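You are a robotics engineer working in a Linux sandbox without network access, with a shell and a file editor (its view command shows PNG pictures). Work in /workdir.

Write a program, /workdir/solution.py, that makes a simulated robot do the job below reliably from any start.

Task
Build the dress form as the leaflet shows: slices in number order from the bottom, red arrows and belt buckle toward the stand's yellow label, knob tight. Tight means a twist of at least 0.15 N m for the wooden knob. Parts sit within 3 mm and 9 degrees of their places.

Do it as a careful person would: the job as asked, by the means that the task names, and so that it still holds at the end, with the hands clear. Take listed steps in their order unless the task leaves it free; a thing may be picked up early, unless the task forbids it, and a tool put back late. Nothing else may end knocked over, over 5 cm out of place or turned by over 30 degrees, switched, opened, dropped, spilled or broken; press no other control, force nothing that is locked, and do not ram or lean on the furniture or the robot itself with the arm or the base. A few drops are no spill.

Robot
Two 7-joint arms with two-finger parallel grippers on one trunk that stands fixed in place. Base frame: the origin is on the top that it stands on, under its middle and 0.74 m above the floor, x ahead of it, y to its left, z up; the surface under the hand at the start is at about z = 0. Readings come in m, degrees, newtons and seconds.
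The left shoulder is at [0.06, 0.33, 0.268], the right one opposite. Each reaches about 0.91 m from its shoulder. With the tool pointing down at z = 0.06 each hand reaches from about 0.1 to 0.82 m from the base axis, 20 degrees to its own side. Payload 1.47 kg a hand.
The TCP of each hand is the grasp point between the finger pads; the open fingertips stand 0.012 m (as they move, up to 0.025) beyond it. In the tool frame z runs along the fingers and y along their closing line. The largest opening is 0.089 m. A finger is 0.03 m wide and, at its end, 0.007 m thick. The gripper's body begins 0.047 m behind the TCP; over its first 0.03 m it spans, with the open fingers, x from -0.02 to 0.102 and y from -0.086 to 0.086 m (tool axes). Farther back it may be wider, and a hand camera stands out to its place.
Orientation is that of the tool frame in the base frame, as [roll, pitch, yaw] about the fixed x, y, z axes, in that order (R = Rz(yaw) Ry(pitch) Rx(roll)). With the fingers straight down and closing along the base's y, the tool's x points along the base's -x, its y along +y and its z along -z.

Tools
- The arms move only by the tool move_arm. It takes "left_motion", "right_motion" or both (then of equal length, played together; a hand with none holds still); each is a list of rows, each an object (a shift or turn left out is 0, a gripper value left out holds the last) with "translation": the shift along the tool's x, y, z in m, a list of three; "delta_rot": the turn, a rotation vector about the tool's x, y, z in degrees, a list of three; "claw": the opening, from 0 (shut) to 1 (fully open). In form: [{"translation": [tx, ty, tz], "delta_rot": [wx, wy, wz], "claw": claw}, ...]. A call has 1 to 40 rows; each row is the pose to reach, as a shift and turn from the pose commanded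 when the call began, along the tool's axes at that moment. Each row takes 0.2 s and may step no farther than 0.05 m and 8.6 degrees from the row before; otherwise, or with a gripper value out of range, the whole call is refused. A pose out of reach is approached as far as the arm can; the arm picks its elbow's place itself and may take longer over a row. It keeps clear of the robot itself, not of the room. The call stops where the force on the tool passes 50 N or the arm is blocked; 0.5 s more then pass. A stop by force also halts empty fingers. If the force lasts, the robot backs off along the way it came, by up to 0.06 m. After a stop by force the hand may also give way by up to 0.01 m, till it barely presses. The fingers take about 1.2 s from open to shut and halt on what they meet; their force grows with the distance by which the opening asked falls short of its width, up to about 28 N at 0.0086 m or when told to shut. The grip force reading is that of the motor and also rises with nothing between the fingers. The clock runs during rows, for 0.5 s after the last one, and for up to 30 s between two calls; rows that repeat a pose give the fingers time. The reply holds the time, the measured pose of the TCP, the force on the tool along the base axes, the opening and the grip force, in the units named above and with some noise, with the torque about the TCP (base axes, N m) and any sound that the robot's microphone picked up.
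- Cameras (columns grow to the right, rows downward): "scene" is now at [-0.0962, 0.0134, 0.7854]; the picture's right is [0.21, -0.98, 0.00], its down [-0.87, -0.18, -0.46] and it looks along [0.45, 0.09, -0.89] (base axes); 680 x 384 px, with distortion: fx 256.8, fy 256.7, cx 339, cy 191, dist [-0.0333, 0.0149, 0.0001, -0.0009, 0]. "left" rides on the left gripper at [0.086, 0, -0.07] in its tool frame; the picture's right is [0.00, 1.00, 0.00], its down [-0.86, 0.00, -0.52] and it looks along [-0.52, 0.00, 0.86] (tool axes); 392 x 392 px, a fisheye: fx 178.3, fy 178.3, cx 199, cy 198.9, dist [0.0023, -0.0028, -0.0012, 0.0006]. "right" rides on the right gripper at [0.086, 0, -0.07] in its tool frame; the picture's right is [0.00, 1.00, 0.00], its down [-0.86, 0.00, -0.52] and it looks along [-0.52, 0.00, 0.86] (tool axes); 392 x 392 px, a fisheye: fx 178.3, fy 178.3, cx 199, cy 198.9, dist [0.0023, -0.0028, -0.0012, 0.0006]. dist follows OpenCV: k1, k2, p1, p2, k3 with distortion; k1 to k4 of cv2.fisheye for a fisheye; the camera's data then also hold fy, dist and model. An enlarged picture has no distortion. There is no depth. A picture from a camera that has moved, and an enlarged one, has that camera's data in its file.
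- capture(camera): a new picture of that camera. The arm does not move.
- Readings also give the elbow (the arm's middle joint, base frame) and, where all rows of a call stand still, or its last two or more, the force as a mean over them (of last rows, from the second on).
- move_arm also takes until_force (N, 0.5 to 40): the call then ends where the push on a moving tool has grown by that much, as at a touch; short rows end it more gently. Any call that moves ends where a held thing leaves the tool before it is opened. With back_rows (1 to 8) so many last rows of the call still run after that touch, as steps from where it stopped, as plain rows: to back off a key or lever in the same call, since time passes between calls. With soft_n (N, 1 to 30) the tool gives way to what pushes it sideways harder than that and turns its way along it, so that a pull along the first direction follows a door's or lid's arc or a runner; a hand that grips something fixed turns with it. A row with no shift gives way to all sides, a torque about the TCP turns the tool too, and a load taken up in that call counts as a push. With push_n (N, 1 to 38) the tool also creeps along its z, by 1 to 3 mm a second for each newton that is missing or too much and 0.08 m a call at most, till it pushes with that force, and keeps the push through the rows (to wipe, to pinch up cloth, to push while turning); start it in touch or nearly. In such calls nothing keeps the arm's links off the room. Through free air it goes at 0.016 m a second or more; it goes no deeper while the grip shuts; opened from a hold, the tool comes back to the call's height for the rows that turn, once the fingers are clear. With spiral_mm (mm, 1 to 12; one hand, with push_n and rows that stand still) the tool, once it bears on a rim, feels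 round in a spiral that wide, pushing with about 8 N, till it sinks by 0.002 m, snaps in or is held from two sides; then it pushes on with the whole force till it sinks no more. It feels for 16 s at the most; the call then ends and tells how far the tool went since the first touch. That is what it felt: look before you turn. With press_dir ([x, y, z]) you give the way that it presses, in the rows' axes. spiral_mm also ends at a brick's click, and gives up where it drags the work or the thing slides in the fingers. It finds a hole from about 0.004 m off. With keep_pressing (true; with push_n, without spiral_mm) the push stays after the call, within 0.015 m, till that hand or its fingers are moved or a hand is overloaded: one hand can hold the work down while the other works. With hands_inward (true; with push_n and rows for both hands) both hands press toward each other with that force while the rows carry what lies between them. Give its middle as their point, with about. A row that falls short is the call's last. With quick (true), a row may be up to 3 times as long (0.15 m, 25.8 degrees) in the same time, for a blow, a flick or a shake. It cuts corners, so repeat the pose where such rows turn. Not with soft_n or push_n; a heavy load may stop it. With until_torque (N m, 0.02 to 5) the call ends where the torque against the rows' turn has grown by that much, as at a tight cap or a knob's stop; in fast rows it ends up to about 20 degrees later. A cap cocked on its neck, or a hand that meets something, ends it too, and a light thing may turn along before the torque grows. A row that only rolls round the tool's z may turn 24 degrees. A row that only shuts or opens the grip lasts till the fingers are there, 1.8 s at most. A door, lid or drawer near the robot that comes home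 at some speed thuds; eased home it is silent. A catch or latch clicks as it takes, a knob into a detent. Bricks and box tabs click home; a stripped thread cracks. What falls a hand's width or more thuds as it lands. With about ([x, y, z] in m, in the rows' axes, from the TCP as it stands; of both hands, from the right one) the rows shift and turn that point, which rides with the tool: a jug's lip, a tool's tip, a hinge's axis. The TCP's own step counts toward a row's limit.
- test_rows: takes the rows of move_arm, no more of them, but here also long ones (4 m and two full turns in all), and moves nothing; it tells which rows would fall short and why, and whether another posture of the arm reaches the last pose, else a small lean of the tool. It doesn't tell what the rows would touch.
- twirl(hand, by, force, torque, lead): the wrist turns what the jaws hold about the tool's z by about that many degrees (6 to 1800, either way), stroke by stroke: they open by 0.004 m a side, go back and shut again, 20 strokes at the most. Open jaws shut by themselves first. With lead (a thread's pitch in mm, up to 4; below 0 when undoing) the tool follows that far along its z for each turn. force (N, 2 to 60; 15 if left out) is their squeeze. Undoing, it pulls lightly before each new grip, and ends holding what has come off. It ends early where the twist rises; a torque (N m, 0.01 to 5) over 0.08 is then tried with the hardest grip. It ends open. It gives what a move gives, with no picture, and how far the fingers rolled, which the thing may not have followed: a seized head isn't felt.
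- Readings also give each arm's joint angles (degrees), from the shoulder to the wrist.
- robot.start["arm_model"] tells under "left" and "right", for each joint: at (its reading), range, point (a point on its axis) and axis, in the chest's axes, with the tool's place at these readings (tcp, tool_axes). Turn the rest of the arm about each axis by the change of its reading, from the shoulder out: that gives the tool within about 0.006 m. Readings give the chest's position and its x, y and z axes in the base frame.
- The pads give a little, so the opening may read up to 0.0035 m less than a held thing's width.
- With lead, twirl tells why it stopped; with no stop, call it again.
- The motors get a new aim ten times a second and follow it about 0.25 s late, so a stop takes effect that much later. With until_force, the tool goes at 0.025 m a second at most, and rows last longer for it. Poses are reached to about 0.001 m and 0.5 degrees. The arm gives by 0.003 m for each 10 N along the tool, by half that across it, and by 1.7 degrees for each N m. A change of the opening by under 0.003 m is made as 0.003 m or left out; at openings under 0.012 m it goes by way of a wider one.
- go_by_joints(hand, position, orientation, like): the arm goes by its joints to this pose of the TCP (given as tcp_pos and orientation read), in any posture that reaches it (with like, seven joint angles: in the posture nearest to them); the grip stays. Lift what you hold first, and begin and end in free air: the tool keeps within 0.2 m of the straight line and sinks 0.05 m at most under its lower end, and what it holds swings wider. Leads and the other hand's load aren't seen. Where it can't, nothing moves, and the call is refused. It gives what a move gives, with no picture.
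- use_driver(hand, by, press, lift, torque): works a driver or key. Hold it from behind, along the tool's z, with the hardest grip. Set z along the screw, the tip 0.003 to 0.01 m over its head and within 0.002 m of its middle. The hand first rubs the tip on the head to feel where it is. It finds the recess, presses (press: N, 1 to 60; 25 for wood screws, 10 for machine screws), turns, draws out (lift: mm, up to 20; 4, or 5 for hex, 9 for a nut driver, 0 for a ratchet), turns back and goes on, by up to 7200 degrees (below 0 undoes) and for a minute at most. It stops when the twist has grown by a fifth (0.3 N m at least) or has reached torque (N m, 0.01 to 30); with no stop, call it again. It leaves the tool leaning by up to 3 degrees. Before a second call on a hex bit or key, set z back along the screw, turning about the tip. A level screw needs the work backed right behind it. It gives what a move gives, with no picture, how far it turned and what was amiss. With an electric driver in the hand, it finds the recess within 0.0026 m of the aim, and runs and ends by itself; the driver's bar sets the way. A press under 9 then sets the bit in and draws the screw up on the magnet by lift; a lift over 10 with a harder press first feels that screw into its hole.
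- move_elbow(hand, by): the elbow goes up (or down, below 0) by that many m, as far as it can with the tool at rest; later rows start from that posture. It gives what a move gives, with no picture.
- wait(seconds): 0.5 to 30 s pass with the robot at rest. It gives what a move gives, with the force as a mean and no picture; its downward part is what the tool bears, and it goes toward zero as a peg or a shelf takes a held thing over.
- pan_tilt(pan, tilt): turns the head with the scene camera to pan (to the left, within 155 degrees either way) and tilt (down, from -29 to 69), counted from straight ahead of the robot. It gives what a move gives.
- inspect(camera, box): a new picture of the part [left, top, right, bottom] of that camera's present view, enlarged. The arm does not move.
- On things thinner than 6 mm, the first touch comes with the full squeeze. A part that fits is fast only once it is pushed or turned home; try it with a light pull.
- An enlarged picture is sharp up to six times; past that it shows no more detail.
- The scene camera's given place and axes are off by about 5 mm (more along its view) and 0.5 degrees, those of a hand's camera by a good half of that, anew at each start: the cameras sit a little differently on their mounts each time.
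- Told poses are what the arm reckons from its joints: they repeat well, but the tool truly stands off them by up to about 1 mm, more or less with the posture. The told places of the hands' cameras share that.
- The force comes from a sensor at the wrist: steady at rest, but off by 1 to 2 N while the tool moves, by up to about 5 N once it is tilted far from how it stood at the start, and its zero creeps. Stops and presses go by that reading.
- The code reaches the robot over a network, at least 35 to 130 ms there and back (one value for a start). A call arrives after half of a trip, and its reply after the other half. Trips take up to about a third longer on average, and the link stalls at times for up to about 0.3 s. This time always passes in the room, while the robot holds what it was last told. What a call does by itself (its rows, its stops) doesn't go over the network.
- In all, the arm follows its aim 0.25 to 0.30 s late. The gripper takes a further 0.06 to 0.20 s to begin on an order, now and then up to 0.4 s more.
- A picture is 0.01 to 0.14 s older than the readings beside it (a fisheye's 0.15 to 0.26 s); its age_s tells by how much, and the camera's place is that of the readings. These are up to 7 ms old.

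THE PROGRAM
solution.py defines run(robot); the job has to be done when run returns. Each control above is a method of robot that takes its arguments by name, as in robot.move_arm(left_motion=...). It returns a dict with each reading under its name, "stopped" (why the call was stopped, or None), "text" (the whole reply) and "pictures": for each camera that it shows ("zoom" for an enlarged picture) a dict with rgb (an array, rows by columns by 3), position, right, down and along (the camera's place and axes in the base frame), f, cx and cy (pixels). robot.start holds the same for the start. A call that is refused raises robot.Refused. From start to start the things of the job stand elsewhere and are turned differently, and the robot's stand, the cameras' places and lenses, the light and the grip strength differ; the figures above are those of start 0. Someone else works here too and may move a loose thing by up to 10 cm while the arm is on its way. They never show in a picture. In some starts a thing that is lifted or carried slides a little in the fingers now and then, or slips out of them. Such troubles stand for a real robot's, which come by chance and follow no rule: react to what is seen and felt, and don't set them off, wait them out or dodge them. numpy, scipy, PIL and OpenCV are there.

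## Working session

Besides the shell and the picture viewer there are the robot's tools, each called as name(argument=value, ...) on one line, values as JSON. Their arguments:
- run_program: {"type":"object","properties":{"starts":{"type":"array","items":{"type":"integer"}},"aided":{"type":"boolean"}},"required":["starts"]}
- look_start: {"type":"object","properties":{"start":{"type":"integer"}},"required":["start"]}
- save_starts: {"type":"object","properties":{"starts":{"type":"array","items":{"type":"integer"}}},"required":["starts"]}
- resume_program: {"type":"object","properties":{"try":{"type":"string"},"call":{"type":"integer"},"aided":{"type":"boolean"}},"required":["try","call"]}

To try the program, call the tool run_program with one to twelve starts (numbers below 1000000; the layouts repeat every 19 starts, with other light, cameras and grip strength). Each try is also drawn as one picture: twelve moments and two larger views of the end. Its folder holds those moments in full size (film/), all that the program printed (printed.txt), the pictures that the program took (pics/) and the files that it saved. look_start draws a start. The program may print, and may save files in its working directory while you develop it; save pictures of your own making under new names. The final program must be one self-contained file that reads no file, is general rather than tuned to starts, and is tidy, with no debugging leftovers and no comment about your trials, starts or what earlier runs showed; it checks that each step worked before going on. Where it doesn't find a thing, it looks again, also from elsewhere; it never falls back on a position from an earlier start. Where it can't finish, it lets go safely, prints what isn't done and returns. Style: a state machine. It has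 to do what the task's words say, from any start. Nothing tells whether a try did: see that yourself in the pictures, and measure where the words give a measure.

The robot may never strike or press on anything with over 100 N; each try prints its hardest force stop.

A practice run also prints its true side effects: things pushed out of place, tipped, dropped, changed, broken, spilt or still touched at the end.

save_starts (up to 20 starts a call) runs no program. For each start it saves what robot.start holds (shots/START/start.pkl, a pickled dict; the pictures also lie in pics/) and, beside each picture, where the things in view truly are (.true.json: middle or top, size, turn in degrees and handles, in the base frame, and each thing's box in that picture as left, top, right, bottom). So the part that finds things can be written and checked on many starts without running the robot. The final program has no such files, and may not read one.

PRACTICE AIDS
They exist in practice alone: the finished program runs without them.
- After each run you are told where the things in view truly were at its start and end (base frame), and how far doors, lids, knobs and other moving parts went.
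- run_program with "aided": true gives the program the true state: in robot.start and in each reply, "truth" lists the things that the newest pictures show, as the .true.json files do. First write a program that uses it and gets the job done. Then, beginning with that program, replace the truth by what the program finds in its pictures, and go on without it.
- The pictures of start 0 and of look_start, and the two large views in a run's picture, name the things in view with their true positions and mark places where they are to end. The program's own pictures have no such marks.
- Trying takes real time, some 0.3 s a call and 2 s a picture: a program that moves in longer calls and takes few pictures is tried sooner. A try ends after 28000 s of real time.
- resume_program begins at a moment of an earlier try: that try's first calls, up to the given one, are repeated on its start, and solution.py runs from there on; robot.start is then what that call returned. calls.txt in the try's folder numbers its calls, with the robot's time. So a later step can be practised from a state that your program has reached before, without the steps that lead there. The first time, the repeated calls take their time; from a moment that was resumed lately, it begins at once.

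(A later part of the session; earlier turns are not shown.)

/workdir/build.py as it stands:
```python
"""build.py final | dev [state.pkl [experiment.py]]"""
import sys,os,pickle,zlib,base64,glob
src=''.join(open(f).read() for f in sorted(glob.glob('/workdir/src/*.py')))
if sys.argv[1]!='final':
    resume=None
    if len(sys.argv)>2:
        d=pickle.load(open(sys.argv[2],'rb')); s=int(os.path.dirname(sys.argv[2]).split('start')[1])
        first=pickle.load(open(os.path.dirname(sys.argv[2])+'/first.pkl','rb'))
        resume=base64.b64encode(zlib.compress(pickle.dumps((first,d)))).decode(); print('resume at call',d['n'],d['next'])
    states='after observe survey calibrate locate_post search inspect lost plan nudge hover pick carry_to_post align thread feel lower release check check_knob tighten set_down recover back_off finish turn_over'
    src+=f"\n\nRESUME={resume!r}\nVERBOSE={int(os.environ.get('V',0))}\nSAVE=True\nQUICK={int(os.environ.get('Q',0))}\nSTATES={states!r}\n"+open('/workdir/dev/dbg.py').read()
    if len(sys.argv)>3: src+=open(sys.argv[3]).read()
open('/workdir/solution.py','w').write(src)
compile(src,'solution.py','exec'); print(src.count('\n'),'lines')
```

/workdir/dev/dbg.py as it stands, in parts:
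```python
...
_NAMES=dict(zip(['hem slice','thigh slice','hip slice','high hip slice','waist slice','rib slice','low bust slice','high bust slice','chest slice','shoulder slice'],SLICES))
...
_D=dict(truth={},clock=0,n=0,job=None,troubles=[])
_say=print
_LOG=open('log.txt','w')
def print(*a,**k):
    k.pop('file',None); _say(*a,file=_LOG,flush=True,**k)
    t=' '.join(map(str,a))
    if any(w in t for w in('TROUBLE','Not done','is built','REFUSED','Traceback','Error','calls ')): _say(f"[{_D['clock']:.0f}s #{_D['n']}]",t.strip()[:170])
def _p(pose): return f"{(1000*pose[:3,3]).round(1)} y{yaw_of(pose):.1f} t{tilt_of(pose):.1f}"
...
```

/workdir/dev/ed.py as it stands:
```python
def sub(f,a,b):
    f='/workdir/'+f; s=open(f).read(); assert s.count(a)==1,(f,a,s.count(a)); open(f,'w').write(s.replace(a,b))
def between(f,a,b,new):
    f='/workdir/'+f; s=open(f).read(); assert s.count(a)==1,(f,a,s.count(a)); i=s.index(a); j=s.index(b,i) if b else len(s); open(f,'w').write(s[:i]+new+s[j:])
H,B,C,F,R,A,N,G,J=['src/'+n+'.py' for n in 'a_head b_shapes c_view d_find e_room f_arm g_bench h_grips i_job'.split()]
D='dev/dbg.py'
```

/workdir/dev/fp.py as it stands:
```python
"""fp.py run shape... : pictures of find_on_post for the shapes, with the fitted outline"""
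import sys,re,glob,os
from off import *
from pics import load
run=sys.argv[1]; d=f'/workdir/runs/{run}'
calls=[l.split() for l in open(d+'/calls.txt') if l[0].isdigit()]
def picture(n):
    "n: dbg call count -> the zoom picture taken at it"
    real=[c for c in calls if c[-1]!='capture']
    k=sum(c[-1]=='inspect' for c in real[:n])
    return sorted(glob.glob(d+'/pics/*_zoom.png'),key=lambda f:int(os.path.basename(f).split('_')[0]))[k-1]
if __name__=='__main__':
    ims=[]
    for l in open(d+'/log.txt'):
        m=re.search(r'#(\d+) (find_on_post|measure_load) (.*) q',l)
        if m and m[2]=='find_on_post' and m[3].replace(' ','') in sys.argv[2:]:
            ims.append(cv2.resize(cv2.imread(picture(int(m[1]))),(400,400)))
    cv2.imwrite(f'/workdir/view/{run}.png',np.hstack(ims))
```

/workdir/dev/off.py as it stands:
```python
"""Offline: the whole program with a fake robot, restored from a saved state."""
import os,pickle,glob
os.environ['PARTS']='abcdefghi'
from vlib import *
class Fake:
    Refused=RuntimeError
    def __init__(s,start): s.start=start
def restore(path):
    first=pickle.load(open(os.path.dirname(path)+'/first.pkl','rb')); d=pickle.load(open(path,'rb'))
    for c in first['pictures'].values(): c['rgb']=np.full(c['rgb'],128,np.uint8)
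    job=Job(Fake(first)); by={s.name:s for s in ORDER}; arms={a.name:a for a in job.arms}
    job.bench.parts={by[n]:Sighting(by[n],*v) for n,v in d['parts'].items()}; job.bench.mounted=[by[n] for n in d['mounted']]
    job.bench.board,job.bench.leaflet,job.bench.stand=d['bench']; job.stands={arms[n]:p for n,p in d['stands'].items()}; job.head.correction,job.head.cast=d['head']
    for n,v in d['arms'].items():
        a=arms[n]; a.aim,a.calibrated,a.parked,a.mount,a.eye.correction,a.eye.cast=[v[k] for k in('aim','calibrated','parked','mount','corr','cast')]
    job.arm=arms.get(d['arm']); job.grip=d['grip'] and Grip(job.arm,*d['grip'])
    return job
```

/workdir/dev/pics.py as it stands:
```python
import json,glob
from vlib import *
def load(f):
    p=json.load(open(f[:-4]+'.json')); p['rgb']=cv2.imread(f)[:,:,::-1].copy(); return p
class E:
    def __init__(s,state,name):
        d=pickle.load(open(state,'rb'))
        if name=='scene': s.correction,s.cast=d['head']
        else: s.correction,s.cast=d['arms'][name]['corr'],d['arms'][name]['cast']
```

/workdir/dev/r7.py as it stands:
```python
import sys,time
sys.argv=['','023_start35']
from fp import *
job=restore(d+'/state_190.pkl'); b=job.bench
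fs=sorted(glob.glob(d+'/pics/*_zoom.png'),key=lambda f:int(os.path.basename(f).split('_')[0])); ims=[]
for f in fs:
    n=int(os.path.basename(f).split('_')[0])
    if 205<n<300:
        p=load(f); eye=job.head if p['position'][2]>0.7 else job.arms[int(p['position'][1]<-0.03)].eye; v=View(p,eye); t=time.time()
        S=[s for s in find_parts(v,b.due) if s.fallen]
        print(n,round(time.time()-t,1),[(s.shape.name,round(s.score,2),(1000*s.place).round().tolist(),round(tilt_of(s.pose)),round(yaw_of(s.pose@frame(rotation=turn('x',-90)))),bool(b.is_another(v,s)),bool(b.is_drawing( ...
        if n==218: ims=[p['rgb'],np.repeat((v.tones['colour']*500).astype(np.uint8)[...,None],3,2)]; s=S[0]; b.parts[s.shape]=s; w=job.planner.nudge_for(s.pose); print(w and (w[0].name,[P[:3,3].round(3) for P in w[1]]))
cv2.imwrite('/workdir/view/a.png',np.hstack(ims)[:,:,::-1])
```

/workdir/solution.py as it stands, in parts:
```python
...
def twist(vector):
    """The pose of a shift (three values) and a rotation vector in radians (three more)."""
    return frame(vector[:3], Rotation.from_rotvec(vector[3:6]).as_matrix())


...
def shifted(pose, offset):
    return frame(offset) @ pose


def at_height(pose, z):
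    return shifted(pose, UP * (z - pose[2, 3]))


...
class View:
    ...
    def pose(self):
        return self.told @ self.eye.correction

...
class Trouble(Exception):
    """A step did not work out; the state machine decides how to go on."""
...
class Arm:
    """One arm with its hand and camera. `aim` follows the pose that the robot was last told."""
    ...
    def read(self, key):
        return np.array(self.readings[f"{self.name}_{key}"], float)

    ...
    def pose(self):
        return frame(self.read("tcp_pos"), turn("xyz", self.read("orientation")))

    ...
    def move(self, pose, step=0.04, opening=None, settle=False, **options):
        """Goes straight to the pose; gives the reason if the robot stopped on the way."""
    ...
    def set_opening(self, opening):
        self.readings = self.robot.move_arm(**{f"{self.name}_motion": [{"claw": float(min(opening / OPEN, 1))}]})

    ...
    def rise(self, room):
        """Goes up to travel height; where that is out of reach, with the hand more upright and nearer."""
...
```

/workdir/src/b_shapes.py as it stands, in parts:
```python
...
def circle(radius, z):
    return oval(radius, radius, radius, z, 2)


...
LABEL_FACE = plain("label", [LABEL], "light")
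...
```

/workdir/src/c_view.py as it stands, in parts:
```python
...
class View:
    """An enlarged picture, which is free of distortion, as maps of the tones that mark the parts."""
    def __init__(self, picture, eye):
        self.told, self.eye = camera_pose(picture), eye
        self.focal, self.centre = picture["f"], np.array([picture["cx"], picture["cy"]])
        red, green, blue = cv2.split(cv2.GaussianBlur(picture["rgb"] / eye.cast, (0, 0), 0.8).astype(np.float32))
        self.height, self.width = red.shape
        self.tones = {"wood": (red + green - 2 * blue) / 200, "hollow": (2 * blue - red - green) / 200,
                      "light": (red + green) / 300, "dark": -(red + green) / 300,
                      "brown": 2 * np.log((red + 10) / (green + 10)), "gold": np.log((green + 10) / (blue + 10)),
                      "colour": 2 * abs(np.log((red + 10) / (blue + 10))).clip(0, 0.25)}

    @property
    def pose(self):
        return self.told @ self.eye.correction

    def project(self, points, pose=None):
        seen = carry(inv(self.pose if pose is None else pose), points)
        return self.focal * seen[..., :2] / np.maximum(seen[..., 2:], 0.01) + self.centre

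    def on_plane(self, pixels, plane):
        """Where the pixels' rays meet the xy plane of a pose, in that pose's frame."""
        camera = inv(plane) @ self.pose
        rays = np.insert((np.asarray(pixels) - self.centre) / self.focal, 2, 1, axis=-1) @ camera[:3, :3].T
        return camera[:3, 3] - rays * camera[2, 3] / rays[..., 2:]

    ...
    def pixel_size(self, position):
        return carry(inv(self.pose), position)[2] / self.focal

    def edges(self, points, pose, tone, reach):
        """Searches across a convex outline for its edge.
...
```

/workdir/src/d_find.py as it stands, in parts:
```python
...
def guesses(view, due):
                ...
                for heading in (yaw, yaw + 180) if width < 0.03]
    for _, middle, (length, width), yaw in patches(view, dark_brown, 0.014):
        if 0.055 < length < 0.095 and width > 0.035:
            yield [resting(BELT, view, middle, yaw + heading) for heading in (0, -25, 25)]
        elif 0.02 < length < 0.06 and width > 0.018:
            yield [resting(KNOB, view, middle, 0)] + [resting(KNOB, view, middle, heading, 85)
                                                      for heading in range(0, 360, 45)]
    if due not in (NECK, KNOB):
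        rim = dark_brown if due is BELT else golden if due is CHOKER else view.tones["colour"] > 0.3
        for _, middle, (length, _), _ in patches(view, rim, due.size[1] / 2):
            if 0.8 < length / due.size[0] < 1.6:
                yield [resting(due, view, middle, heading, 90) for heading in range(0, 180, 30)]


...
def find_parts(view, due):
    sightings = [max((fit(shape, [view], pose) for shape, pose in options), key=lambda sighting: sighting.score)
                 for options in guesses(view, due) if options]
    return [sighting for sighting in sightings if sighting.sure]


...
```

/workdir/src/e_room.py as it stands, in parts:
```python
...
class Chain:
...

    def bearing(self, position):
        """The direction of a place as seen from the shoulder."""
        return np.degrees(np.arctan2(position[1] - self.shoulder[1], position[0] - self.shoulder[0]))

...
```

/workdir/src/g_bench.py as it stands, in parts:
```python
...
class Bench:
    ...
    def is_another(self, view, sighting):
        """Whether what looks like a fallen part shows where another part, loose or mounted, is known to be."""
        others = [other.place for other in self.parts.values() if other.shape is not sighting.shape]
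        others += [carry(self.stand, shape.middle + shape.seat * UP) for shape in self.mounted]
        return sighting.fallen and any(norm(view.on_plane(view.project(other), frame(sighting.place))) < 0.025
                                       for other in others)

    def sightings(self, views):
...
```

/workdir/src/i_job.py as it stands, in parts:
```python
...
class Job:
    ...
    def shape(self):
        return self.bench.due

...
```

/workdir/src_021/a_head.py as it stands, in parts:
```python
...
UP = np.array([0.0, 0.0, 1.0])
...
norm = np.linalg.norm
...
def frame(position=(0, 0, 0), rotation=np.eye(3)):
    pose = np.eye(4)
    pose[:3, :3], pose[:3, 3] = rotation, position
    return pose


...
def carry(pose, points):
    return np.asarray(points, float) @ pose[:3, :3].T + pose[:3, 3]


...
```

View /workdir/view/a.png

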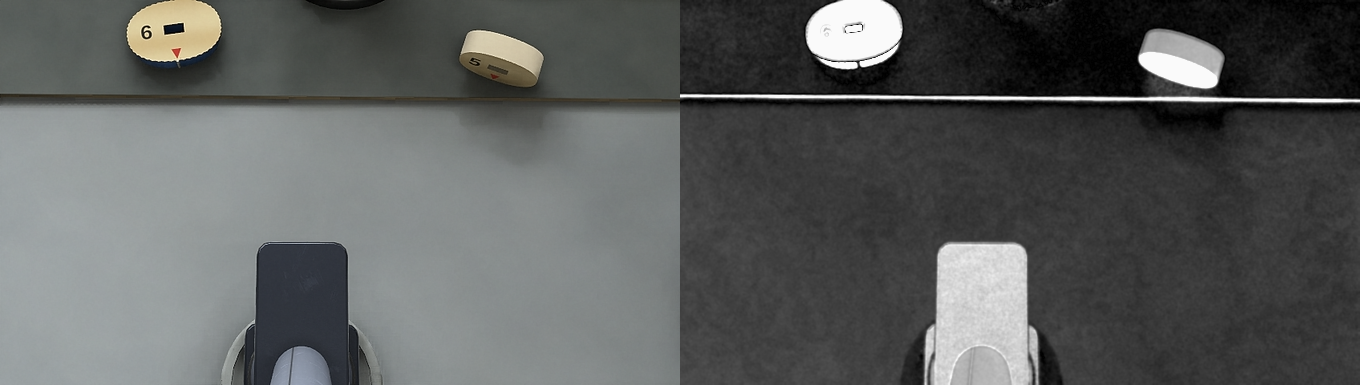

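```bash
cd /workdir/dev; cat > r8.py <<'E'
import sys,time
sys.argv=['','023_start35']
from fp import *
job=restore(d+'/state_190.pkl'); b=job.bench; ims=[]
for n in (218,221,247,286):
    p=load(f'{d}/pics/{n}_zoom.png'); eye=job.head if p['position'][2]>0.7 else job.arms[int(p['position'][1]<-0.03)].eye; v=View(p,eye)
    s=[s for s in find_parts(v,b.due) if s.fallen][0]; im=p['rgb'].copy()
    c=v.project(s.place); r=0.045/v.pixel_size(s.place); k=200/r
    M=np.array([[k,0,200-k*c[0]],[0,k,200-k*c[1]]]); im=cv2.warpAffine(im,M,(400,400),flags=cv2.INTER_CUBIC)
    sp,no,fo,fa=v.edges(s.shape.body,s.pose,'colour',0.002)
    for a,f,w in zip(v.project(carry(s.pose,sp)),fo,fa):
        cv2.circle(im,tuple((M@np.r_[a,1]).round().astype(int)),1,(0,255,0),-1); cv2.circle(im,tuple((M@np.r_[f,1]).round().astype(int)),2,(255,0,0) if w>max(0.04,0.3*np.percentile(fa,75)) else (0,0,255),-1)
    ims.append(im)
cv2.imwrite('/workdir/view/a.png',np.hstack(ims)[:,:,::-1])
E
python r8.py
```

```text
(no output)
```

View /workdir/view/a.png

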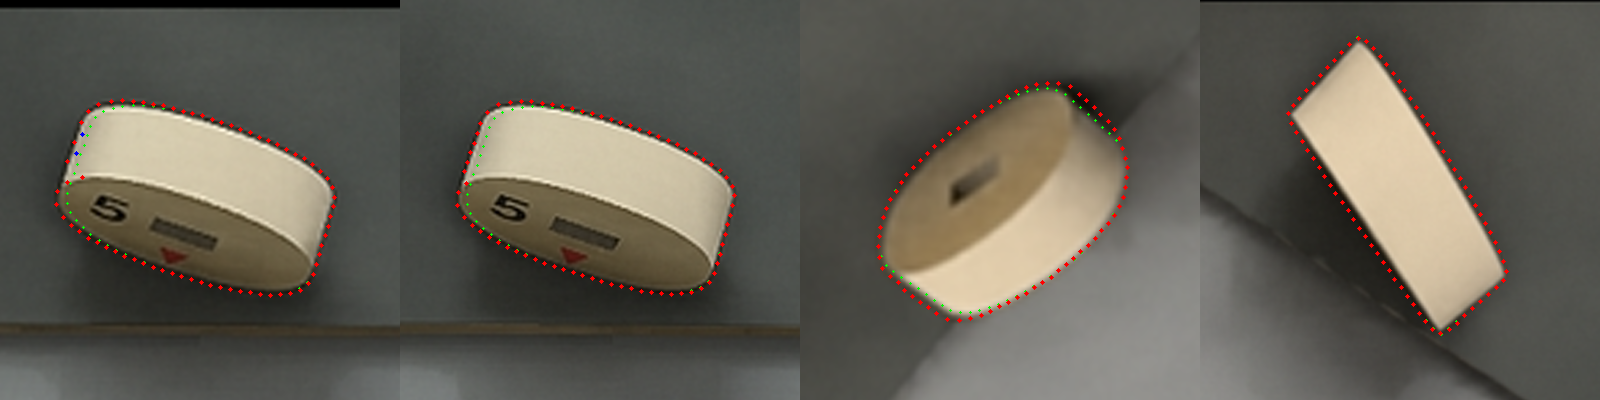

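```bash
cd /workdir; python - <<'E'
import sys; sys.path.insert(0,'dev')
from ed import *
between(C,'        self.tones = {"wood"','    @property\n    def pose','''        wood, light = (red + green - 2 * blue) / 200, (red + green) / 300
        self.tones = {"wood": wood, "hollow": -wood, "colour": abs(wood), "light": light, "dark": -light,
                      "brown": 2 * np.log((red + 10) / (green + 10)), "gold": np.log((green + 10) / (blue + 10))}

''')
sub(F,'view.tones["colour"] > 0.3','view.tones["colour"] > 0.16')
sub(N,'''        """Whether what looks like a fallen part shows where another part, loose or mounted, is known to be."""
        others = [other.place for other in self.parts.values() if other.shape is not sighting.shape]
        others += [carry(self.stand, shape.middle + shape.seat * UP) for shape in self.mounted]
        return sighting.fallen and any(norm(view.on_plane(view.project(other), frame(sighting.place))) < 0.025
                                       for other in others)
''','''        """Whether what looks like a fallen part shows where another part or the label is known to be."""
        if not sighting.fallen or self.stand is None:
            return sighting.fallen
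        others = [other.place for other in self.parts.values() if other.shape is not sighting.shape]
        others += [carry(self.stand, shape.middle + shape.seat * UP) for shape in [LABEL_FACE, *self.mounted]]
        return any(norm(view.on_plane(view.project(other), frame(sighting.place))) < 0.025 for other in others)
''')
E
cd dev; sed -i 's/\*500/*400/' r7.py; python r7.py | grep slice
```

```text
216 0.8 [('slice 5', np.float64(0.75), [228.0, -142.0, 24.0], 92, 71, False, False)]
218 0.1 [('slice 5', np.float64(0.66), [227.0, -143.0, 26.0], 91, 69, False, False)]
219 0.1 [('slice 5', np.float64(0.75), [226.0, -142.0, 27.0], 91, 69, False, False)]
221 0.5 [('slice 5', np.float64(0.64), [226.0, -143.0, 26.0], 91, 69, False, False)]
222 0.2 [('slice 5', np.float64(0.64), [226.0, -143.0, 26.0], 91, 69, False, False)]
228 0.2 [('slice 5', np.float64(0.53), [647.0, 66.0, 12.0], 153, -113, False, True)]
247 0.1 [('slice 5', np.float64(0.72), [230.0, -140.0, 25.0], 89, 70, False, False)]
286 0.0 [('slice 5', np.float64(0.74), [230.0, -141.0, 28.0], 91, 71, False, False)]
287 0.1 [('slice 5', np.float64(0.75), [230.0, -141.0, 29.0], 93, 70, False, False)]
288 0.1 [('slice 5', np.float64(0.75), [230.0, -141.0, 28.0], 94, 70, False, False)]
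296 0.5 [('slice 5', np.float64(0.62), [797.0, 126.0, 14.0], 169, -101, False, True)]
```

```bash
cd /workdir; cat > dev/x_drop.py <<'E'


import random as _random
_travel=Arm.travel
_SEED={SEED}
def _x_travel(self,path,room,balls):
    job=_D['job']
    _rng=_D.setdefault('rng',_random.Random(_SEED+int(1e4*job.robot.start['left_tcp_pos'][0])+int(1e3*job.robot.start['pictures']['scene']['f'])))
    if job.holding and job.shape not in _D.setdefault('dropped',[]) and norm((path[0]-job.bench.stand)[:2,3])<0.05:
        _D['dropped'].append(job.shape); kind=_rng.choice(['post','rise','rise','mid','none','none'] if job.shape.number else ['post','rise','rise','mid'])
        if job.shape.number and job.shape.number<{FROM}: kind='none'
        if kind in('rise','mid'):
            if kind=='rise': self.rise(room)
            else: self.move(at_height(self.aim,0.16+0.12*_rng.random()))
            P=shifted(self.aim,(0.4 if kind=='rise' else 0.1)*_rng.random()*(path[0]-self.aim)[:3,3]*(1,1,0))
            self.move(P@twist(np.r_[0,0,0,[_rng.gauss(0,0.15) for _ in range(3)]]))
        elif kind=='post':
            back=(self.aim-path[0])[:3,3]*(1,1,0); _travel(self,path,room,balls)
            self.move(shifted(self.aim,_rng.choice([0,0.01,0.03,0.06,0.1])*back/norm(back)+0.04*_rng.random()*UP))
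        if kind!='none':
            self.set_opening(job.grip.width+0.005); job.robot._r.wait(seconds=1.5)
            t={a['name']:a for a in job.robot._r.capture(camera='scene').get('truth') or []}; t=next((t[n] for n,s in _NAMES.items() if s is job.shape and n in t),None)
            print('   DROP',kind,job.shape.name,_p(self.pose@job.grip.held),'->',t and (t['centre'],t.get('tilt'))); raise Trouble('on purpose')
    return _travel(self,path,room,balls)
Arm.travel=_x_travel
E
sed -i "s/    if any(w in t for w in('TROUBLE',/    if 'on purpose' not in t and not QUIET and any(w in t for w in('TROUBLE',/; s/^_say=print/_say=print; QUIET=0/" dev/dbg.py
python - <<'E'
s=open('/workdir/dev/dbg.py').read()
s=s.replace("if 'on purpose' not in t and not QUIET and any(w in t for w in('TROUBLE','Not done','is built','REFUSED','Traceback','Error','calls '))","if any(w in t for w in('Not done','is built','Traceback','Error'))").replace("; QUIET=0","")
open('/workdir/dev/dbg.py','w').write(s)
E
Q=1 python build.py dev; sed 's/{SEED}/1/; s/{FROM}/1/' dev/x_drop.py >> solution.py; python -c "compile(open('solution.py').read(),'s','exec')"; grep -n "_say(f" solution.py | cut -c1-200
```

```text
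1846 lines
1741:    if any(w in t for w in('Not done','is built','Traceback','Error')): _say(f"[{_D['clock']:.0f}s #{_D['n']}]",t.strip()[:170])
```

run_program(starts=[0,1,3,5,6,8,9,11,12,14], aided=true)

```text
start 0: the program ran to its end; ended at 481 s after 327 calls; force stops 0; side effects: none; picture: runs/024_start0/film.png
truly, at the start (base frame, m): dress form stand middle [0.286, 0.07, 0.138], turned -90.0 degrees; hem slice middle [0.298, -0.055, 0.015], turned -81.0 degrees; thigh slice middle [0.393, 0.195, 0.015], turned -104.0 degrees; hip slice middle [0.299, -0.16, 0.015], turned -85.0 degrees; high hip slice middle [0.203, 0.301, 0.015], turned -72.0 degrees; waist slice middle [0.176, 0.027, 0.015], turned 36.0 degrees; rib slice middle [0.247, 0.431, 0.013], turned 176.0 degrees; low bust slice middle [0.389, -0.181, 0.015], turned 67.0 degrees; high bust slice middle [0.166, 0.18, 0.015], turned 99.0 degrees; chest slice middle [0.389, -0.055, 0.015], turned -72.0 degrees; shoulder slice middle [0.296, 0.195, 0.015], turned -97.0 degrees; miniature belt middle [0.3, 0.347, 0.012], turned 161.0 degrees; neck block middle [0.43, 0.4, 0.016], turned 42.0 degrees; miniature choker middle [0.21, -0.247, 0.011], turned 163.0 degrees; wooden knob middle [0.128, -0.081, 0.016], turned 34.0 degrees; dress form leaflet middle [0.551, 0.08, 0.133], turned -91.0 degrees
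truly, at the end (base frame, m): dress form stand middle [0.286, 0.07, 0.138], turned -90.0 degrees; hem slice middle [0.288, 0.069, 0.065], turned -91.0 degrees; thigh slice middle [0.289, 0.07, 0.083], turned -90.0 degrees; hip slice middle [0.188, -0.336, 0.009], turned -11.0 degrees; high hip slice middle [0.203, 0.301, 0.015], turned -72.0 degrees; waist slice middle [0.176, 0.027, 0.015], turned 36.0 degrees; rib slice middle [0.247, 0.431, 0.013], turned 176.0 degrees; low bust slice middle [0.389, -0.181, 0.015], turned 67.0 degrees; high bust slice middle [0.166, 0.18, 0.015], turned 99.0 degrees; chest slice middle [0.389, -0.056, 0.015], turned -72.0 degrees; shoulder slice middle [0.329, 0.244, 0.015], turned -92.0 degrees; miniature belt middle [0.3, 0.347, 0.012], turned 161.0 degrees; neck block middle [0.43, 0.4, 0.016], turned 42.0 degrees; miniature choker middle [0.21, -0.247, 0.011], turned 163.0 degrees; wooden knob middle [0.128, -0.081, 0.016], turned 34.0 degrees; wiring chart middle [0.4, -0.81, 0.172], turned -90.0 degrees
[481s #306] Not done: slice 3, slice 4, slice 5, belt, slice 6, slice 7, slice 8, slice 9, slice 10, neck, choker, knob, tightening the knob; there is no room to take slice 3.

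start 1: the program ran to its end; ended at 485 s after 331 calls; force stops 0; side effects: none; picture: runs/024_start1/film.png
truly, at the start (base frame, m): dress form stand middle [0.336, -0.03, 0.138], turned -90.0 degrees; hem slice middle [0.446, -0.022, 0.015], turned 87.0 degrees; thigh slice middle [0.443, 0.095, 0.015], turned -104.0 degrees; hip slice middle [0.349, -0.26, 0.015], turned -85.0 degrees; high hip slice middle [0.21, 0.134, 0.015], turned -36.0 degrees; waist slice middle [0.202, -0.24, 0.014], turned -70.0 degrees; rib slice middle [0.218, 0.027, 0.015], turned -48.0 degrees; low bust slice middle [0.437, -0.259, 0.015], turned -104.0 degrees; high bust slice middle [0.307, 0.255, 0.015], turned -29.0 degrees; chest slice middle [0.439, -0.155, 0.015], turned -72.0 degrees; shoulder slice middle [0.346, 0.095, 0.015], turned -97.0 degrees; miniature belt middle [0.44, 0.2, 0.012], turned -98.0 degrees; neck block middle [0.414, 0.307, 0.016], turned 60.0 degrees; miniature choker middle [0.347, -0.394, 0.008], turned 113.0 degrees; wooden knob middle [0.167, -0.145, 0.016], turned 84.0 degrees; dress form leaflet middle [0.6, -0.043, 0.133], turned -90.0 degrees
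truly, at the end (base frame, m): 
[485s #312] Not done: slice 3, slice 4, slice 5, belt, slice 6, slice 7, slice 8, slice 9, slice 10, neck, choker, knob, tightening the knob; the left hand cannot rise.

start 3: the program ran to its end; ended at 1317 s after 843 calls; force stops 0; side effects: none; picture: runs/024_start3/film.png
truly, at the start (base frame, m): dress form stand middle [0.336, -0.08, 0.138], turned -90.0 degrees; hem slice middle [0.348, -0.205, 0.015], turned -81.0 degrees; thigh slice middle [0.443, 0.045, 0.015], turned -104.0 degrees; hip slice middle [0.333, -0.331, 0.015], turned 100.0 degrees; high hip slice middle [0.211, 0.173, 0.015], turned 120.0 degrees; waist slice middle [0.132, -0.219, 0.009], turned -15.0 degrees; rib slice middle [0.216, 0.029, 0.015], turned -30.0 degrees; low bust slice middle [0.437, -0.309, 0.015], turned -104.0 degrees; high bust slice middle [0.342, 0.15, 0.015], turned -85.0 degrees; chest slice middle [0.439, -0.205, 0.015], turned -72.0 degrees; shoulder slice middle [0.346, 0.045, 0.015], turned -97.0 degrees; miniature belt middle [0.489, 0.193, 0.011], turned -82.0 degrees; neck block middle [0.411, 0.227, 0.016], turned -66.0 degrees; miniature choker middle [0.355, -0.414, 0.011], turned -102.0 degrees; wooden knob middle [0.225, -0.253, 0.022], turned 6.0 degrees; dress form board middle [0.346, -0.08, 0.003], turned -90.0 degrees
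truly, at the end (base frame, m): dress form stand middle [0.336, -0.08, 0.138], turned -90.0 degrees; hem slice middle [0.338, -0.08, 0.065], turned -90.0 degrees; thigh slice middle [0.339, -0.08, 0.083], turned -90.0 degrees; hip slice middle [0.339, -0.08, 0.101], turned -90.0 degrees; high hip slice middle [0.338, -0.08, 0.119], turned -90.0 degrees; waist slice middle [0.336, -0.08, 0.137], turned -90.0 degrees; rib slice middle [0.335, -0.081, 0.155], turned -90.0 degrees; low bust slice middle [0.332, -0.081, 0.173], turned -90.0 degrees; high bust slice middle [0.332, -0.081, 0.191], turned -89.0 degrees; chest slice middle [0.504, -0.188, 0.024], turned -83.0 degrees; shoulder slice middle [0.346, 0.045, 0.015], turned -97.0 degrees; miniature belt middle [0.334, -0.08, 0.134], turned -89.0 degrees; neck block middle [0.411, 0.227, 0.016], turned -66.0 degrees; miniature choker middle [0.355, -0.414, 0.011], turned -102.0 degrees; wooden knob middle [0.225, -0.253, 0.022], turned 6.0 degrees; yellow small plug middle [0.209, -0.645, 0.006], turned -90.0 degrees
[1317s #812] Not done: slice 9, slice 10, neck, choker, knob, tightening the knob; there is no room to take slice 9.

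start 5: the program ran to its end; ended at 521 s after 333 calls; force stops 0; side effects: none; picture: runs/024_start5/film.png
truly, at the start (base frame, m): dress form stand middle [0.336, -0.08, 0.138], turned -90.0 degrees; hem slice middle [0.348, -0.205, 0.015], turned -81.0 degrees; thigh slice middle [0.443, 0.045, 0.015], turned -104.0 degrees; hip slice middle [0.349, -0.31, 0.015], turned -85.0 degrees; high hip slice middle [0.253, 0.151, 0.015], turned -72.0 degrees; waist slice middle [0.27, -0.416, 0.015], turned 177.0 degrees; rib slice middle [0.212, 0.015, 0.015], turned 73.0 degrees; low bust slice middle [0.437, -0.309, 0.015], turned -104.0 degrees; high bust slice middle [0.342, 0.15, 0.015], turned -85.0 degrees; chest slice middle [0.439, -0.205, 0.015], turned -72.0 degrees; shoulder slice middle [0.346, 0.045, 0.015], turned -97.0 degrees; miniature belt middle [0.44, 0.15, 0.012], turned -98.0 degrees; neck block middle [0.367, 0.278, 0.014], turned 75.0 degrees; miniature choker middle [0.303, -0.478, 0.005], turned 133.0 degrees; wooden knob middle [0.434, -0.407, 0.022], turned 78.0 degrees; dress form leaflet middle [0.609, 0.011, 0.133], turned -90.0 degrees
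truly, at the end (base frame, m): dress form stand middle [0.336, -0.08, 0.138], turned -90.0 degrees; hem slice middle [0.338, -0.08, 0.065], turned -90.0 degrees; thigh slice middle [0.339, -0.08, 0.083], turned -90.0 degrees; hip slice middle [0.047, -0.522, 0.009], turned -86.0 degrees; high hip slice middle [0.253, 0.151, 0.015], turned -72.0 degrees; waist slice middle [0.27, -0.416, 0.015], turned 177.0 degrees; rib slice middle [0.212, 0.015, 0.015], turned 73.0 degrees; low bust slice middle [0.437, -0.309, 0.015], turned -104.0 degrees; high bust slice middle [0.342, 0.15, 0.015], turned -85.0 degrees; chest slice middle [0.439, -0.205, 0.015], turned -72.0 degrees; shoulder slice middle [0.346, 0.045, 0.015], turned -97.0 degrees; miniature belt middle [0.44, 0.15, 0.012], turned -98.0 degrees; neck block middle [0.367, 0.278, 0.014], turned 76.0 degrees; miniature choker middle [0.303, -0.478, 0.005], turned 133.0 degrees; wooden knob middle [0.434, -0.407, 0.022], turned 78.0 degrees; yellow lead middle [0.091, -0.675, 0.002]
[521s #314] Not done: slice 3, slice 4, slice 5, belt, slice 6, slice 7, slice 8, slice 9, slice 10, neck, choker, knob, tightening the knob; the right hand cannot rise.

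start 6: the program ran to its end; ended at 191 s after 160 calls; force stops 0; side effects: none; picture: runs/024_start6/film.png
truly, at the start (base frame, m): dress form stand middle [0.286, 0.07, 0.138], turned -90.0 degrees; hem slice middle [0.298, -0.055, 0.015], turned -81.0 degrees; thigh slice middle [0.393, 0.194, 0.015], turned -104.0 degrees; hip slice middle [0.299, -0.16, 0.015], turned -85.0 degrees; high hip slice middle [0.182, 0.276, 0.015], turned -72.0 degrees; waist slice middle [0.099, -0.091, 0.009], turned 114.0 degrees; rib slice middle [0.162, 0.18, 0.015], turned 94.0 degrees; low bust slice middle [0.384, -0.186, 0.015], turned 1.0 degrees; high bust slice middle [0.292, 0.3, 0.015], turned -85.0 degrees; chest slice middle [0.389, -0.056, 0.015], turned -72.0 degrees; shoulder slice middle [0.296, 0.195, 0.015], turned -97.0 degrees; miniature belt middle [0.158, 0.09, 0.012], turned 102.0 degrees; neck block middle [0.361, 0.407, 0.016], turned -37.0 degrees; miniature choker middle [0.157, -0.004, 0.011], turned -45.0 degrees; wooden knob middle [0.29, -0.269, 0.022], turned -92.0 degrees; dress form leaflet middle [0.568, 0.055, 0.133], turned -89.0 degrees
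truly, at the end (base frame, m): dress form stand middle [0.286, 0.07, 0.138], turned -90.0 degrees; hem slice middle [0.298, -0.055, 0.015], turned -81.0 degrees; thigh slice middle [0.393, 0.194, 0.015], turned -104.0 degrees; hip slice middle [0.299, -0.16, 0.015], turned -85.0 degrees; high hip slice middle [0.182, 0.276, 0.015], turned -72.0 degrees; waist slice middle [0.099, -0.091, 0.009], turned 114.0 degrees; rib slice middle [0.162, 0.18, 0.015], turned 94.0 degrees; low bust slice middle [0.384, -0.186, 0.015], turned 1.0 degrees; high bust slice middle [0.392, 0.29, 0.015], turned -87.0 degrees; chest slice middle [0.389, -0.056, 0.015], turned -72.0 degrees; shoulder slice middle [0.296, 0.195, 0.015], turned -97.0 degrees; miniature belt middle [0.158, 0.09, 0.012], turned 102.0 degrees; neck block middle [0.361, 0.407, 0.016], turned -37.0 degrees; miniature choker middle [0.157, -0.004, 0.011], turned -45.0 degrees; wooden knob middle [0.29, -0.269, 0.022], turned -92.0 degrees; wiring chart middle [0.4, -0.81, 0.172], turned -90.0 degrees
[191s #145] Not done: slice 1, slice 2, slice 3, slice 4, slice 5, belt, slice 6, slice 7, slice 8, slice 9, slice 10, neck, choker, knob, tightening the knob; there is no room to ta

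start 8: the program ran to its end; ended at 689 s after 407 calls; force stops 0; side effects: none; picture: runs/024_start8/film.png
truly, at the start (base frame, m): dress form stand middle [0.336, -0.08, 0.138], turned -90.0 degrees; hem slice middle [0.348, -0.205, 0.015], turned -81.0 degrees; thigh slice middle [0.443, 0.045, 0.015], turned -104.0 degrees; hip slice middle [0.349, -0.31, 0.015], turned -85.0 degrees; high hip slice middle [0.217, -0.089, 0.015], turned 141.0 degrees; waist slice middle [0.207, -0.207, 0.015], turned -114.0 degrees; rib slice middle [0.25, 0.045, 0.015], turned -81.0 degrees; low bust slice middle [0.433, -0.339, 0.015], turned -108.0 degrees; high bust slice middle [0.342, 0.15, 0.015], turned -85.0 degrees; chest slice middle [0.439, -0.205, 0.015], turned -72.0 degrees; shoulder slice middle [0.346, 0.045, 0.015], turned -97.0 degrees; miniature belt middle [0.44, 0.15, 0.012], turned -98.0 degrees; neck block middle [0.361, 0.25, 0.016], turned -124.0 degrees; miniature choker middle [0.083, -0.217, 0.005], turned -142.0 degrees; wooden knob middle [0.266, -0.405, 0.022], turned 35.0 degrees; dress form board middle [0.346, -0.08, 0.003], turned -90.0 degrees
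truly, at the end (base frame, m): dress form stand middle [0.336, -0.08, 0.138], turned -90.0 degrees; hem slice middle [0.359, -0.171, 0.033], turned -92.0 degrees; thigh slice middle [0.443, 0.045, 0.015], turned -104.0 degrees; hip slice middle [0.349, -0.31, 0.015], turned -85.0 degrees; high hip slice middle [0.217, -0.089, 0.015], turned 141.0 degrees; waist slice middle [0.207, -0.207, 0.015], turned -114.0 degrees; rib slice middle [0.25, 0.045, 0.015], turned -81.0 degrees; low bust slice middle [0.433, -0.339, 0.015], turned -108.0 degrees; high bust slice middle [0.342, 0.15, 0.015], turned -85.0 degrees; chest slice middle [0.439, -0.205, 0.015], turned -72.0 degrees; shoulder slice middle [0.346, 0.045, 0.015], turned -97.0 degrees; miniature belt middle [0.44, 0.15, 0.012], turned -98.0 degrees; neck block middle [0.361, 0.25, 0.016], turned -124.0 degrees; miniature choker middle [0.083, -0.217, 0.005], turned -142.0 degrees; wooden knob middle [0.266, -0.405, 0.022], turned 35.0 degrees; yellow small plug middle [0.209, -0.645, 0.006], turned -90.0 degrees
[689s #400] Not done: slice 1, slice 2, slice 3, slice 4, slice 5, belt, slice 6, slice 7, slice 8, slice 9, slice 10, neck, choker, knob, tightening the knob; slice 1 is not on the

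start 9: the program ran to its end; ended at 420 s after 323 calls; force stops 0; side effects: none; picture: runs/024_start9/film.png
truly, at the start (base frame, m): dress form stand middle [0.336, -0.08, 0.138], turned -90.0 degrees; hem slice middle [0.348, -0.205, 0.015], turned -81.0 degrees; thigh slice middle [0.437, 0.077, 0.015], turned 95.0 degrees; hip slice middle [0.349, -0.31, 0.015], turned -85.0 degrees; high hip slice middle [0.231, 0.033, 0.015], turned 173.0 degrees; waist slice middle [0.209, -0.167, 0.015], turned 4.0 degrees; rib slice middle [0.232, -0.064, 0.015], turned -89.0 degrees; low bust slice middle [0.437, -0.309, 0.015], turned -104.0 degrees; high bust slice middle [0.342, 0.15, 0.015], turned -85.0 degrees; chest slice middle [0.439, -0.205, 0.015], turned -72.0 degrees; shoulder slice middle [0.346, 0.045, 0.015], turned -97.0 degrees; miniature belt middle [0.295, 0.253, 0.012], turned 86.0 degrees; neck block middle [0.494, 0.221, 0.014], turned 109.0 degrees; miniature choker middle [0.295, -0.418, 0.011], turned -101.0 degrees; wooden knob middle [0.128, -0.228, 0.016], turned 175.0 degrees; dress form board middle [0.346, -0.08, 0.003], turned -90.0 degrees
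truly, at the end (base frame, m): dress form stand middle [0.336, -0.08, 0.138], turned -90.0 degrees; hem slice middle [0.338, -0.08, 0.065], turned -90.0 degrees; thigh slice middle [0.507, -0.034, 0.026], turned -90.0 degrees; hip slice middle [0.349, -0.31, 0.015], turned -85.0 degrees; high hip slice middle [0.231, 0.033, 0.015], turned 173.0 degrees; waist slice middle [0.209, -0.167, 0.015], turned 4.0 degrees; rib slice middle [0.232, -0.064, 0.015], turned -89.0 degrees; low bust slice middle [0.437, -0.309, 0.015], turned -104.0 degrees; high bust slice middle [0.342, 0.15, 0.015], turned -85.0 degrees; chest slice middle [0.439, -0.205, 0.015], turned -72.0 degrees; shoulder slice middle [0.346, 0.045, 0.015], turned -97.0 degrees; miniature belt middle [0.295, 0.253, 0.012], turned 86.0 degrees; neck block middle [0.494, 0.221, 0.014], turned 109.0 degrees; miniature choker middle [0.295, -0.418, 0.011], turned -101.0 degrees; wooden knob middle [0.128, -0.228, 0.016], turned 175.0 degrees; yellow small plug middle [0.209, -0.645, 0.006], turned -90.0 degrees
[420s #302] Not done: slice 2, slice 3, slice 4, slice 5, belt, slice 6, slice 7, slice 8, slice 9, slice 10, neck, choker, knob, tightening the knob; there is no room to take slice

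start 11: the program ran to its end; ended at 360 s after 260 calls; force stops 0; side effects: none; picture: runs/024_start11/film.png
truly, at the start (base frame, m): dress form stand middle [0.286, -0.03, 0.138], turned -90.0 degrees; hem slice middle [0.298, -0.155, 0.015], turned -81.0 degrees; thigh slice middle [0.393, 0.095, 0.015], turned -104.0 degrees; hip slice middle [0.299, -0.26, 0.015], turned -85.0 degrees; high hip slice middle [0.228, 0.219, 0.015], turned -78.0 degrees; waist slice middle [0.266, -0.373, 0.015], turned 21.0 degrees; rib slice middle [0.17, 0.067, 0.015], turned -125.0 degrees; low bust slice middle [0.387, -0.259, 0.015], turned -104.0 degrees; high bust slice middle [0.308, 0.237, 0.015], turned -91.0 degrees; chest slice middle [0.389, -0.155, 0.015], turned -72.0 degrees; shoulder slice middle [0.296, 0.095, 0.015], turned -97.0 degrees; miniature belt middle [0.401, 0.21, 0.012], turned -89.0 degrees; neck block middle [0.435, 0.314, 0.016], turned 158.0 degrees; miniature choker middle [0.037, -0.226, 0.005], turned 155.0 degrees; wooden knob middle [0.115, -0.151, 0.016], turned -5.0 degrees; dress form leaflet middle [0.565, 0.007, 0.133], turned -87.0 degrees
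truly, at the end (base frame, m): dress form stand middle [0.286, -0.03, 0.138], turned -90.0 degrees; hem slice middle [0.288, -0.03, 0.065], turned -90.0 degrees; thigh slice middle [0.458, 0.03, 0.025], turned -89.0 degrees; hip slice middle [0.299, -0.26, 0.015], turned -85.0 degrees; high hip slice middle [0.228, 0.219, 0.015], turned -78.0 degrees; waist slice middle [0.266, -0.373, 0.015], turned 21.0 degrees; rib slice middle [0.17, 0.067, 0.015], turned -125.0 degrees; low bust slice middle [0.387, -0.259, 0.015], turned -104.0 degrees; high bust slice middle [0.308, 0.237, 0.015], turned -91.0 degrees; chest slice middle [0.389, -0.155, 0.015], turned -72.0 degrees; shoulder slice middle [0.296, 0.095, 0.015], turned -97.0 degrees; miniature belt middle [0.401, 0.21, 0.012], turned -89.0 degrees; neck block middle [0.435, 0.314, 0.016], turned 158.0 degrees; miniature choker middle [0.037, -0.226, 0.005], turned 155.0 degrees; wooden knob middle [0.115, -0.151, 0.016], turned -5.0 degrees; yellow wide plug middle [0.161, -0.655, 0.006], turned -90.0 degrees
[360s #240] Not done: slice 2, slice 3, slice 4, slice 5, belt, slice 6, slice 7, slice 8, slice 9, slice 10, neck, choker, knob, tightening the knob; there is no room to take slice

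start 12: the program ran to its end; ended at 743 s after 473 calls; force stops 0; side effects: none; picture: runs/024_start12/film.png
truly, at the start (base frame, m): dress form stand middle [0.286, -0.03, 0.138], turned -90.0 degrees; hem slice middle [0.298, -0.155, 0.015], turned -81.0 degrees; thigh slice middle [0.393, 0.095, 0.015], turned -104.0 degrees; hip slice middle [0.299, -0.26, 0.015], turned -85.0 degrees; high hip slice middle [0.192, 0.126, 0.015], turned 162.0 degrees; waist slice middle [0.148, -0.144, 0.014], turned -31.0 degrees; rib slice middle [0.146, 0.012, 0.013], turned -44.0 degrees; low bust slice middle [0.387, -0.259, 0.015], turned -104.0 degrees; high bust slice middle [0.292, 0.2, 0.015], turned -85.0 degrees; chest slice middle [0.389, -0.155, 0.015], turned -72.0 degrees; shoulder slice middle [0.296, 0.095, 0.015], turned -97.0 degrees; miniature belt middle [0.295, 0.325, 0.011], turned 145.0 degrees; neck block middle [0.418, 0.287, 0.016], turned -25.0 degrees; miniature choker middle [0.364, -0.348, 0.011], turned 34.0 degrees; wooden knob middle [0.212, -0.366, 0.022], turned 49.0 degrees; dress form leaflet middle [0.554, 0.023, 0.133], turned -92.0 degrees
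truly, at the end (base frame, m): dress form stand middle [0.286, -0.03, 0.138], turned -90.0 degrees; hem slice middle [0.289, -0.029, 0.065], turned -90.0 degrees; thigh slice middle [0.289, -0.03, 0.083], turned -90.0 degrees; hip slice middle [0.29, -0.03, 0.101], turned -91.0 degrees; high hip slice middle [0.15, 0.376, 0.009], turned 71.0 degrees; waist slice middle [0.148, -0.144, 0.014], turned -31.0 degrees; rib slice middle [0.132, 0.021, 0.012], turned -48.0 degrees; low bust slice middle [0.387, -0.259, 0.015], turned -104.0 degrees; high bust slice middle [0.292, 0.2, 0.015], turned -85.0 degrees; chest slice middle [0.389, -0.155, 0.015], turned -72.0 degrees; shoulder slice middle [0.296, 0.095, 0.015], turned -97.0 degrees; miniature belt middle [0.295, 0.325, 0.011], turned 145.0 degrees; neck block middle [0.418, 0.287, 0.016], turned -25.0 degrees; miniature choker middle [0.364, -0.348, 0.011], turned 34.0 degrees; wooden knob middle [0.212, -0.366, 0.022], turned 49.0 degrees; yellow wide plug middle [0.161, -0.655, 0.006], turned -90.0 degrees
[743s #453] Not done: slice 4, slice 5, belt, slice 6, slice 7, slice 8, slice 9, slice 10, neck, choker, knob, tightening the knob; there is no room to take slice 4.

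start 14: the program ran to its end; ended at 242 s after 168 calls; force stops 0; side effects: none; picture: runs/024_start14/film.png
truly, at the start (base frame, m): dress form stand middle [0.336, 0.02, 0.138], turned -90.0 degrees; hem slice middle [0.348, -0.105, 0.015], turned -81.0 degrees; thigh slice middle [0.443, 0.145, 0.015], turned -104.0 degrees; hip slice middle [0.349, -0.21, 0.015], turned -85.0 degrees; high hip slice middle [0.258, 0.22, 0.015], turned 101.0 degrees; waist slice middle [0.266, -0.148, 0.015], turned 42.0 degrees; rib slice middle [0.208, 0.106, 0.015], turned -58.0 degrees; low bust slice middle [0.437, -0.209, 0.015], turned -104.0 degrees; high bust slice middle [0.342, 0.25, 0.015], turned -85.0 degrees; chest slice middle [0.439, -0.105, 0.015], turned -72.0 degrees; shoulder slice middle [0.346, 0.145, 0.015], turned -97.0 degrees; miniature belt middle [0.432, 0.29, 0.012], turned -99.0 degrees; neck block middle [0.315, 0.367, 0.016], turned 77.0 degrees; miniature choker middle [0.426, -0.378, 0.005], turned -147.0 degrees; wooden knob middle [0.098, -0.188, 0.016], turned -13.0 degrees; dress form board middle [0.346, 0.02, 0.003], turned -90.0 degrees
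truly, at the end (base frame, m): dress form stand middle [0.336, 0.02, 0.138], turned -90.0 degrees; hem slice middle [0.378, -0.11, 0.015], turned -83.0 degrees; thigh slice middle [0.443, 0.145, 0.015], turned -104.0 degrees; hip slice middle [0.349, -0.21, 0.015], turned -85.0 degrees; high hip slice middle [0.258, 0.22, 0.015], turned 101.0 degrees; waist slice middle [0.266, -0.148, 0.015], turned 42.0 degrees; rib slice middle [0.208, 0.106, 0.015], turned -58.0 degrees; low bust slice middle [0.437, -0.209, 0.015], turned -104.0 degrees; high bust slice middle [0.342, 0.25, 0.015], turned -85.0 degrees; chest slice middle [0.439, -0.105, 0.015], turned -72.0 degrees; shoulder slice middle [0.346, 0.145, 0.015], turned -97.0 degrees; miniature belt middle [0.432, 0.29, 0.012], turned -99.0 degrees; neck block middle [0.315, 0.367, 0.016], turned 77.0 degrees; miniature choker middle [0.426, -0.378, 0.005], turned -147.0 degrees; wooden knob middle [0.098, -0.188, 0.016], turned -13.0 degrees; white small plug middle [0.211, -0.659, 0.006], turned -90.0 degrees
[242s #153] Not done: slice 1, slice 2, slice 3, slice 4, slice 5, belt, slice 6, slice 7, slice 8, slice 9, slice 10, neck, choker, knob, tightening the knob; there is no room to ta
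```

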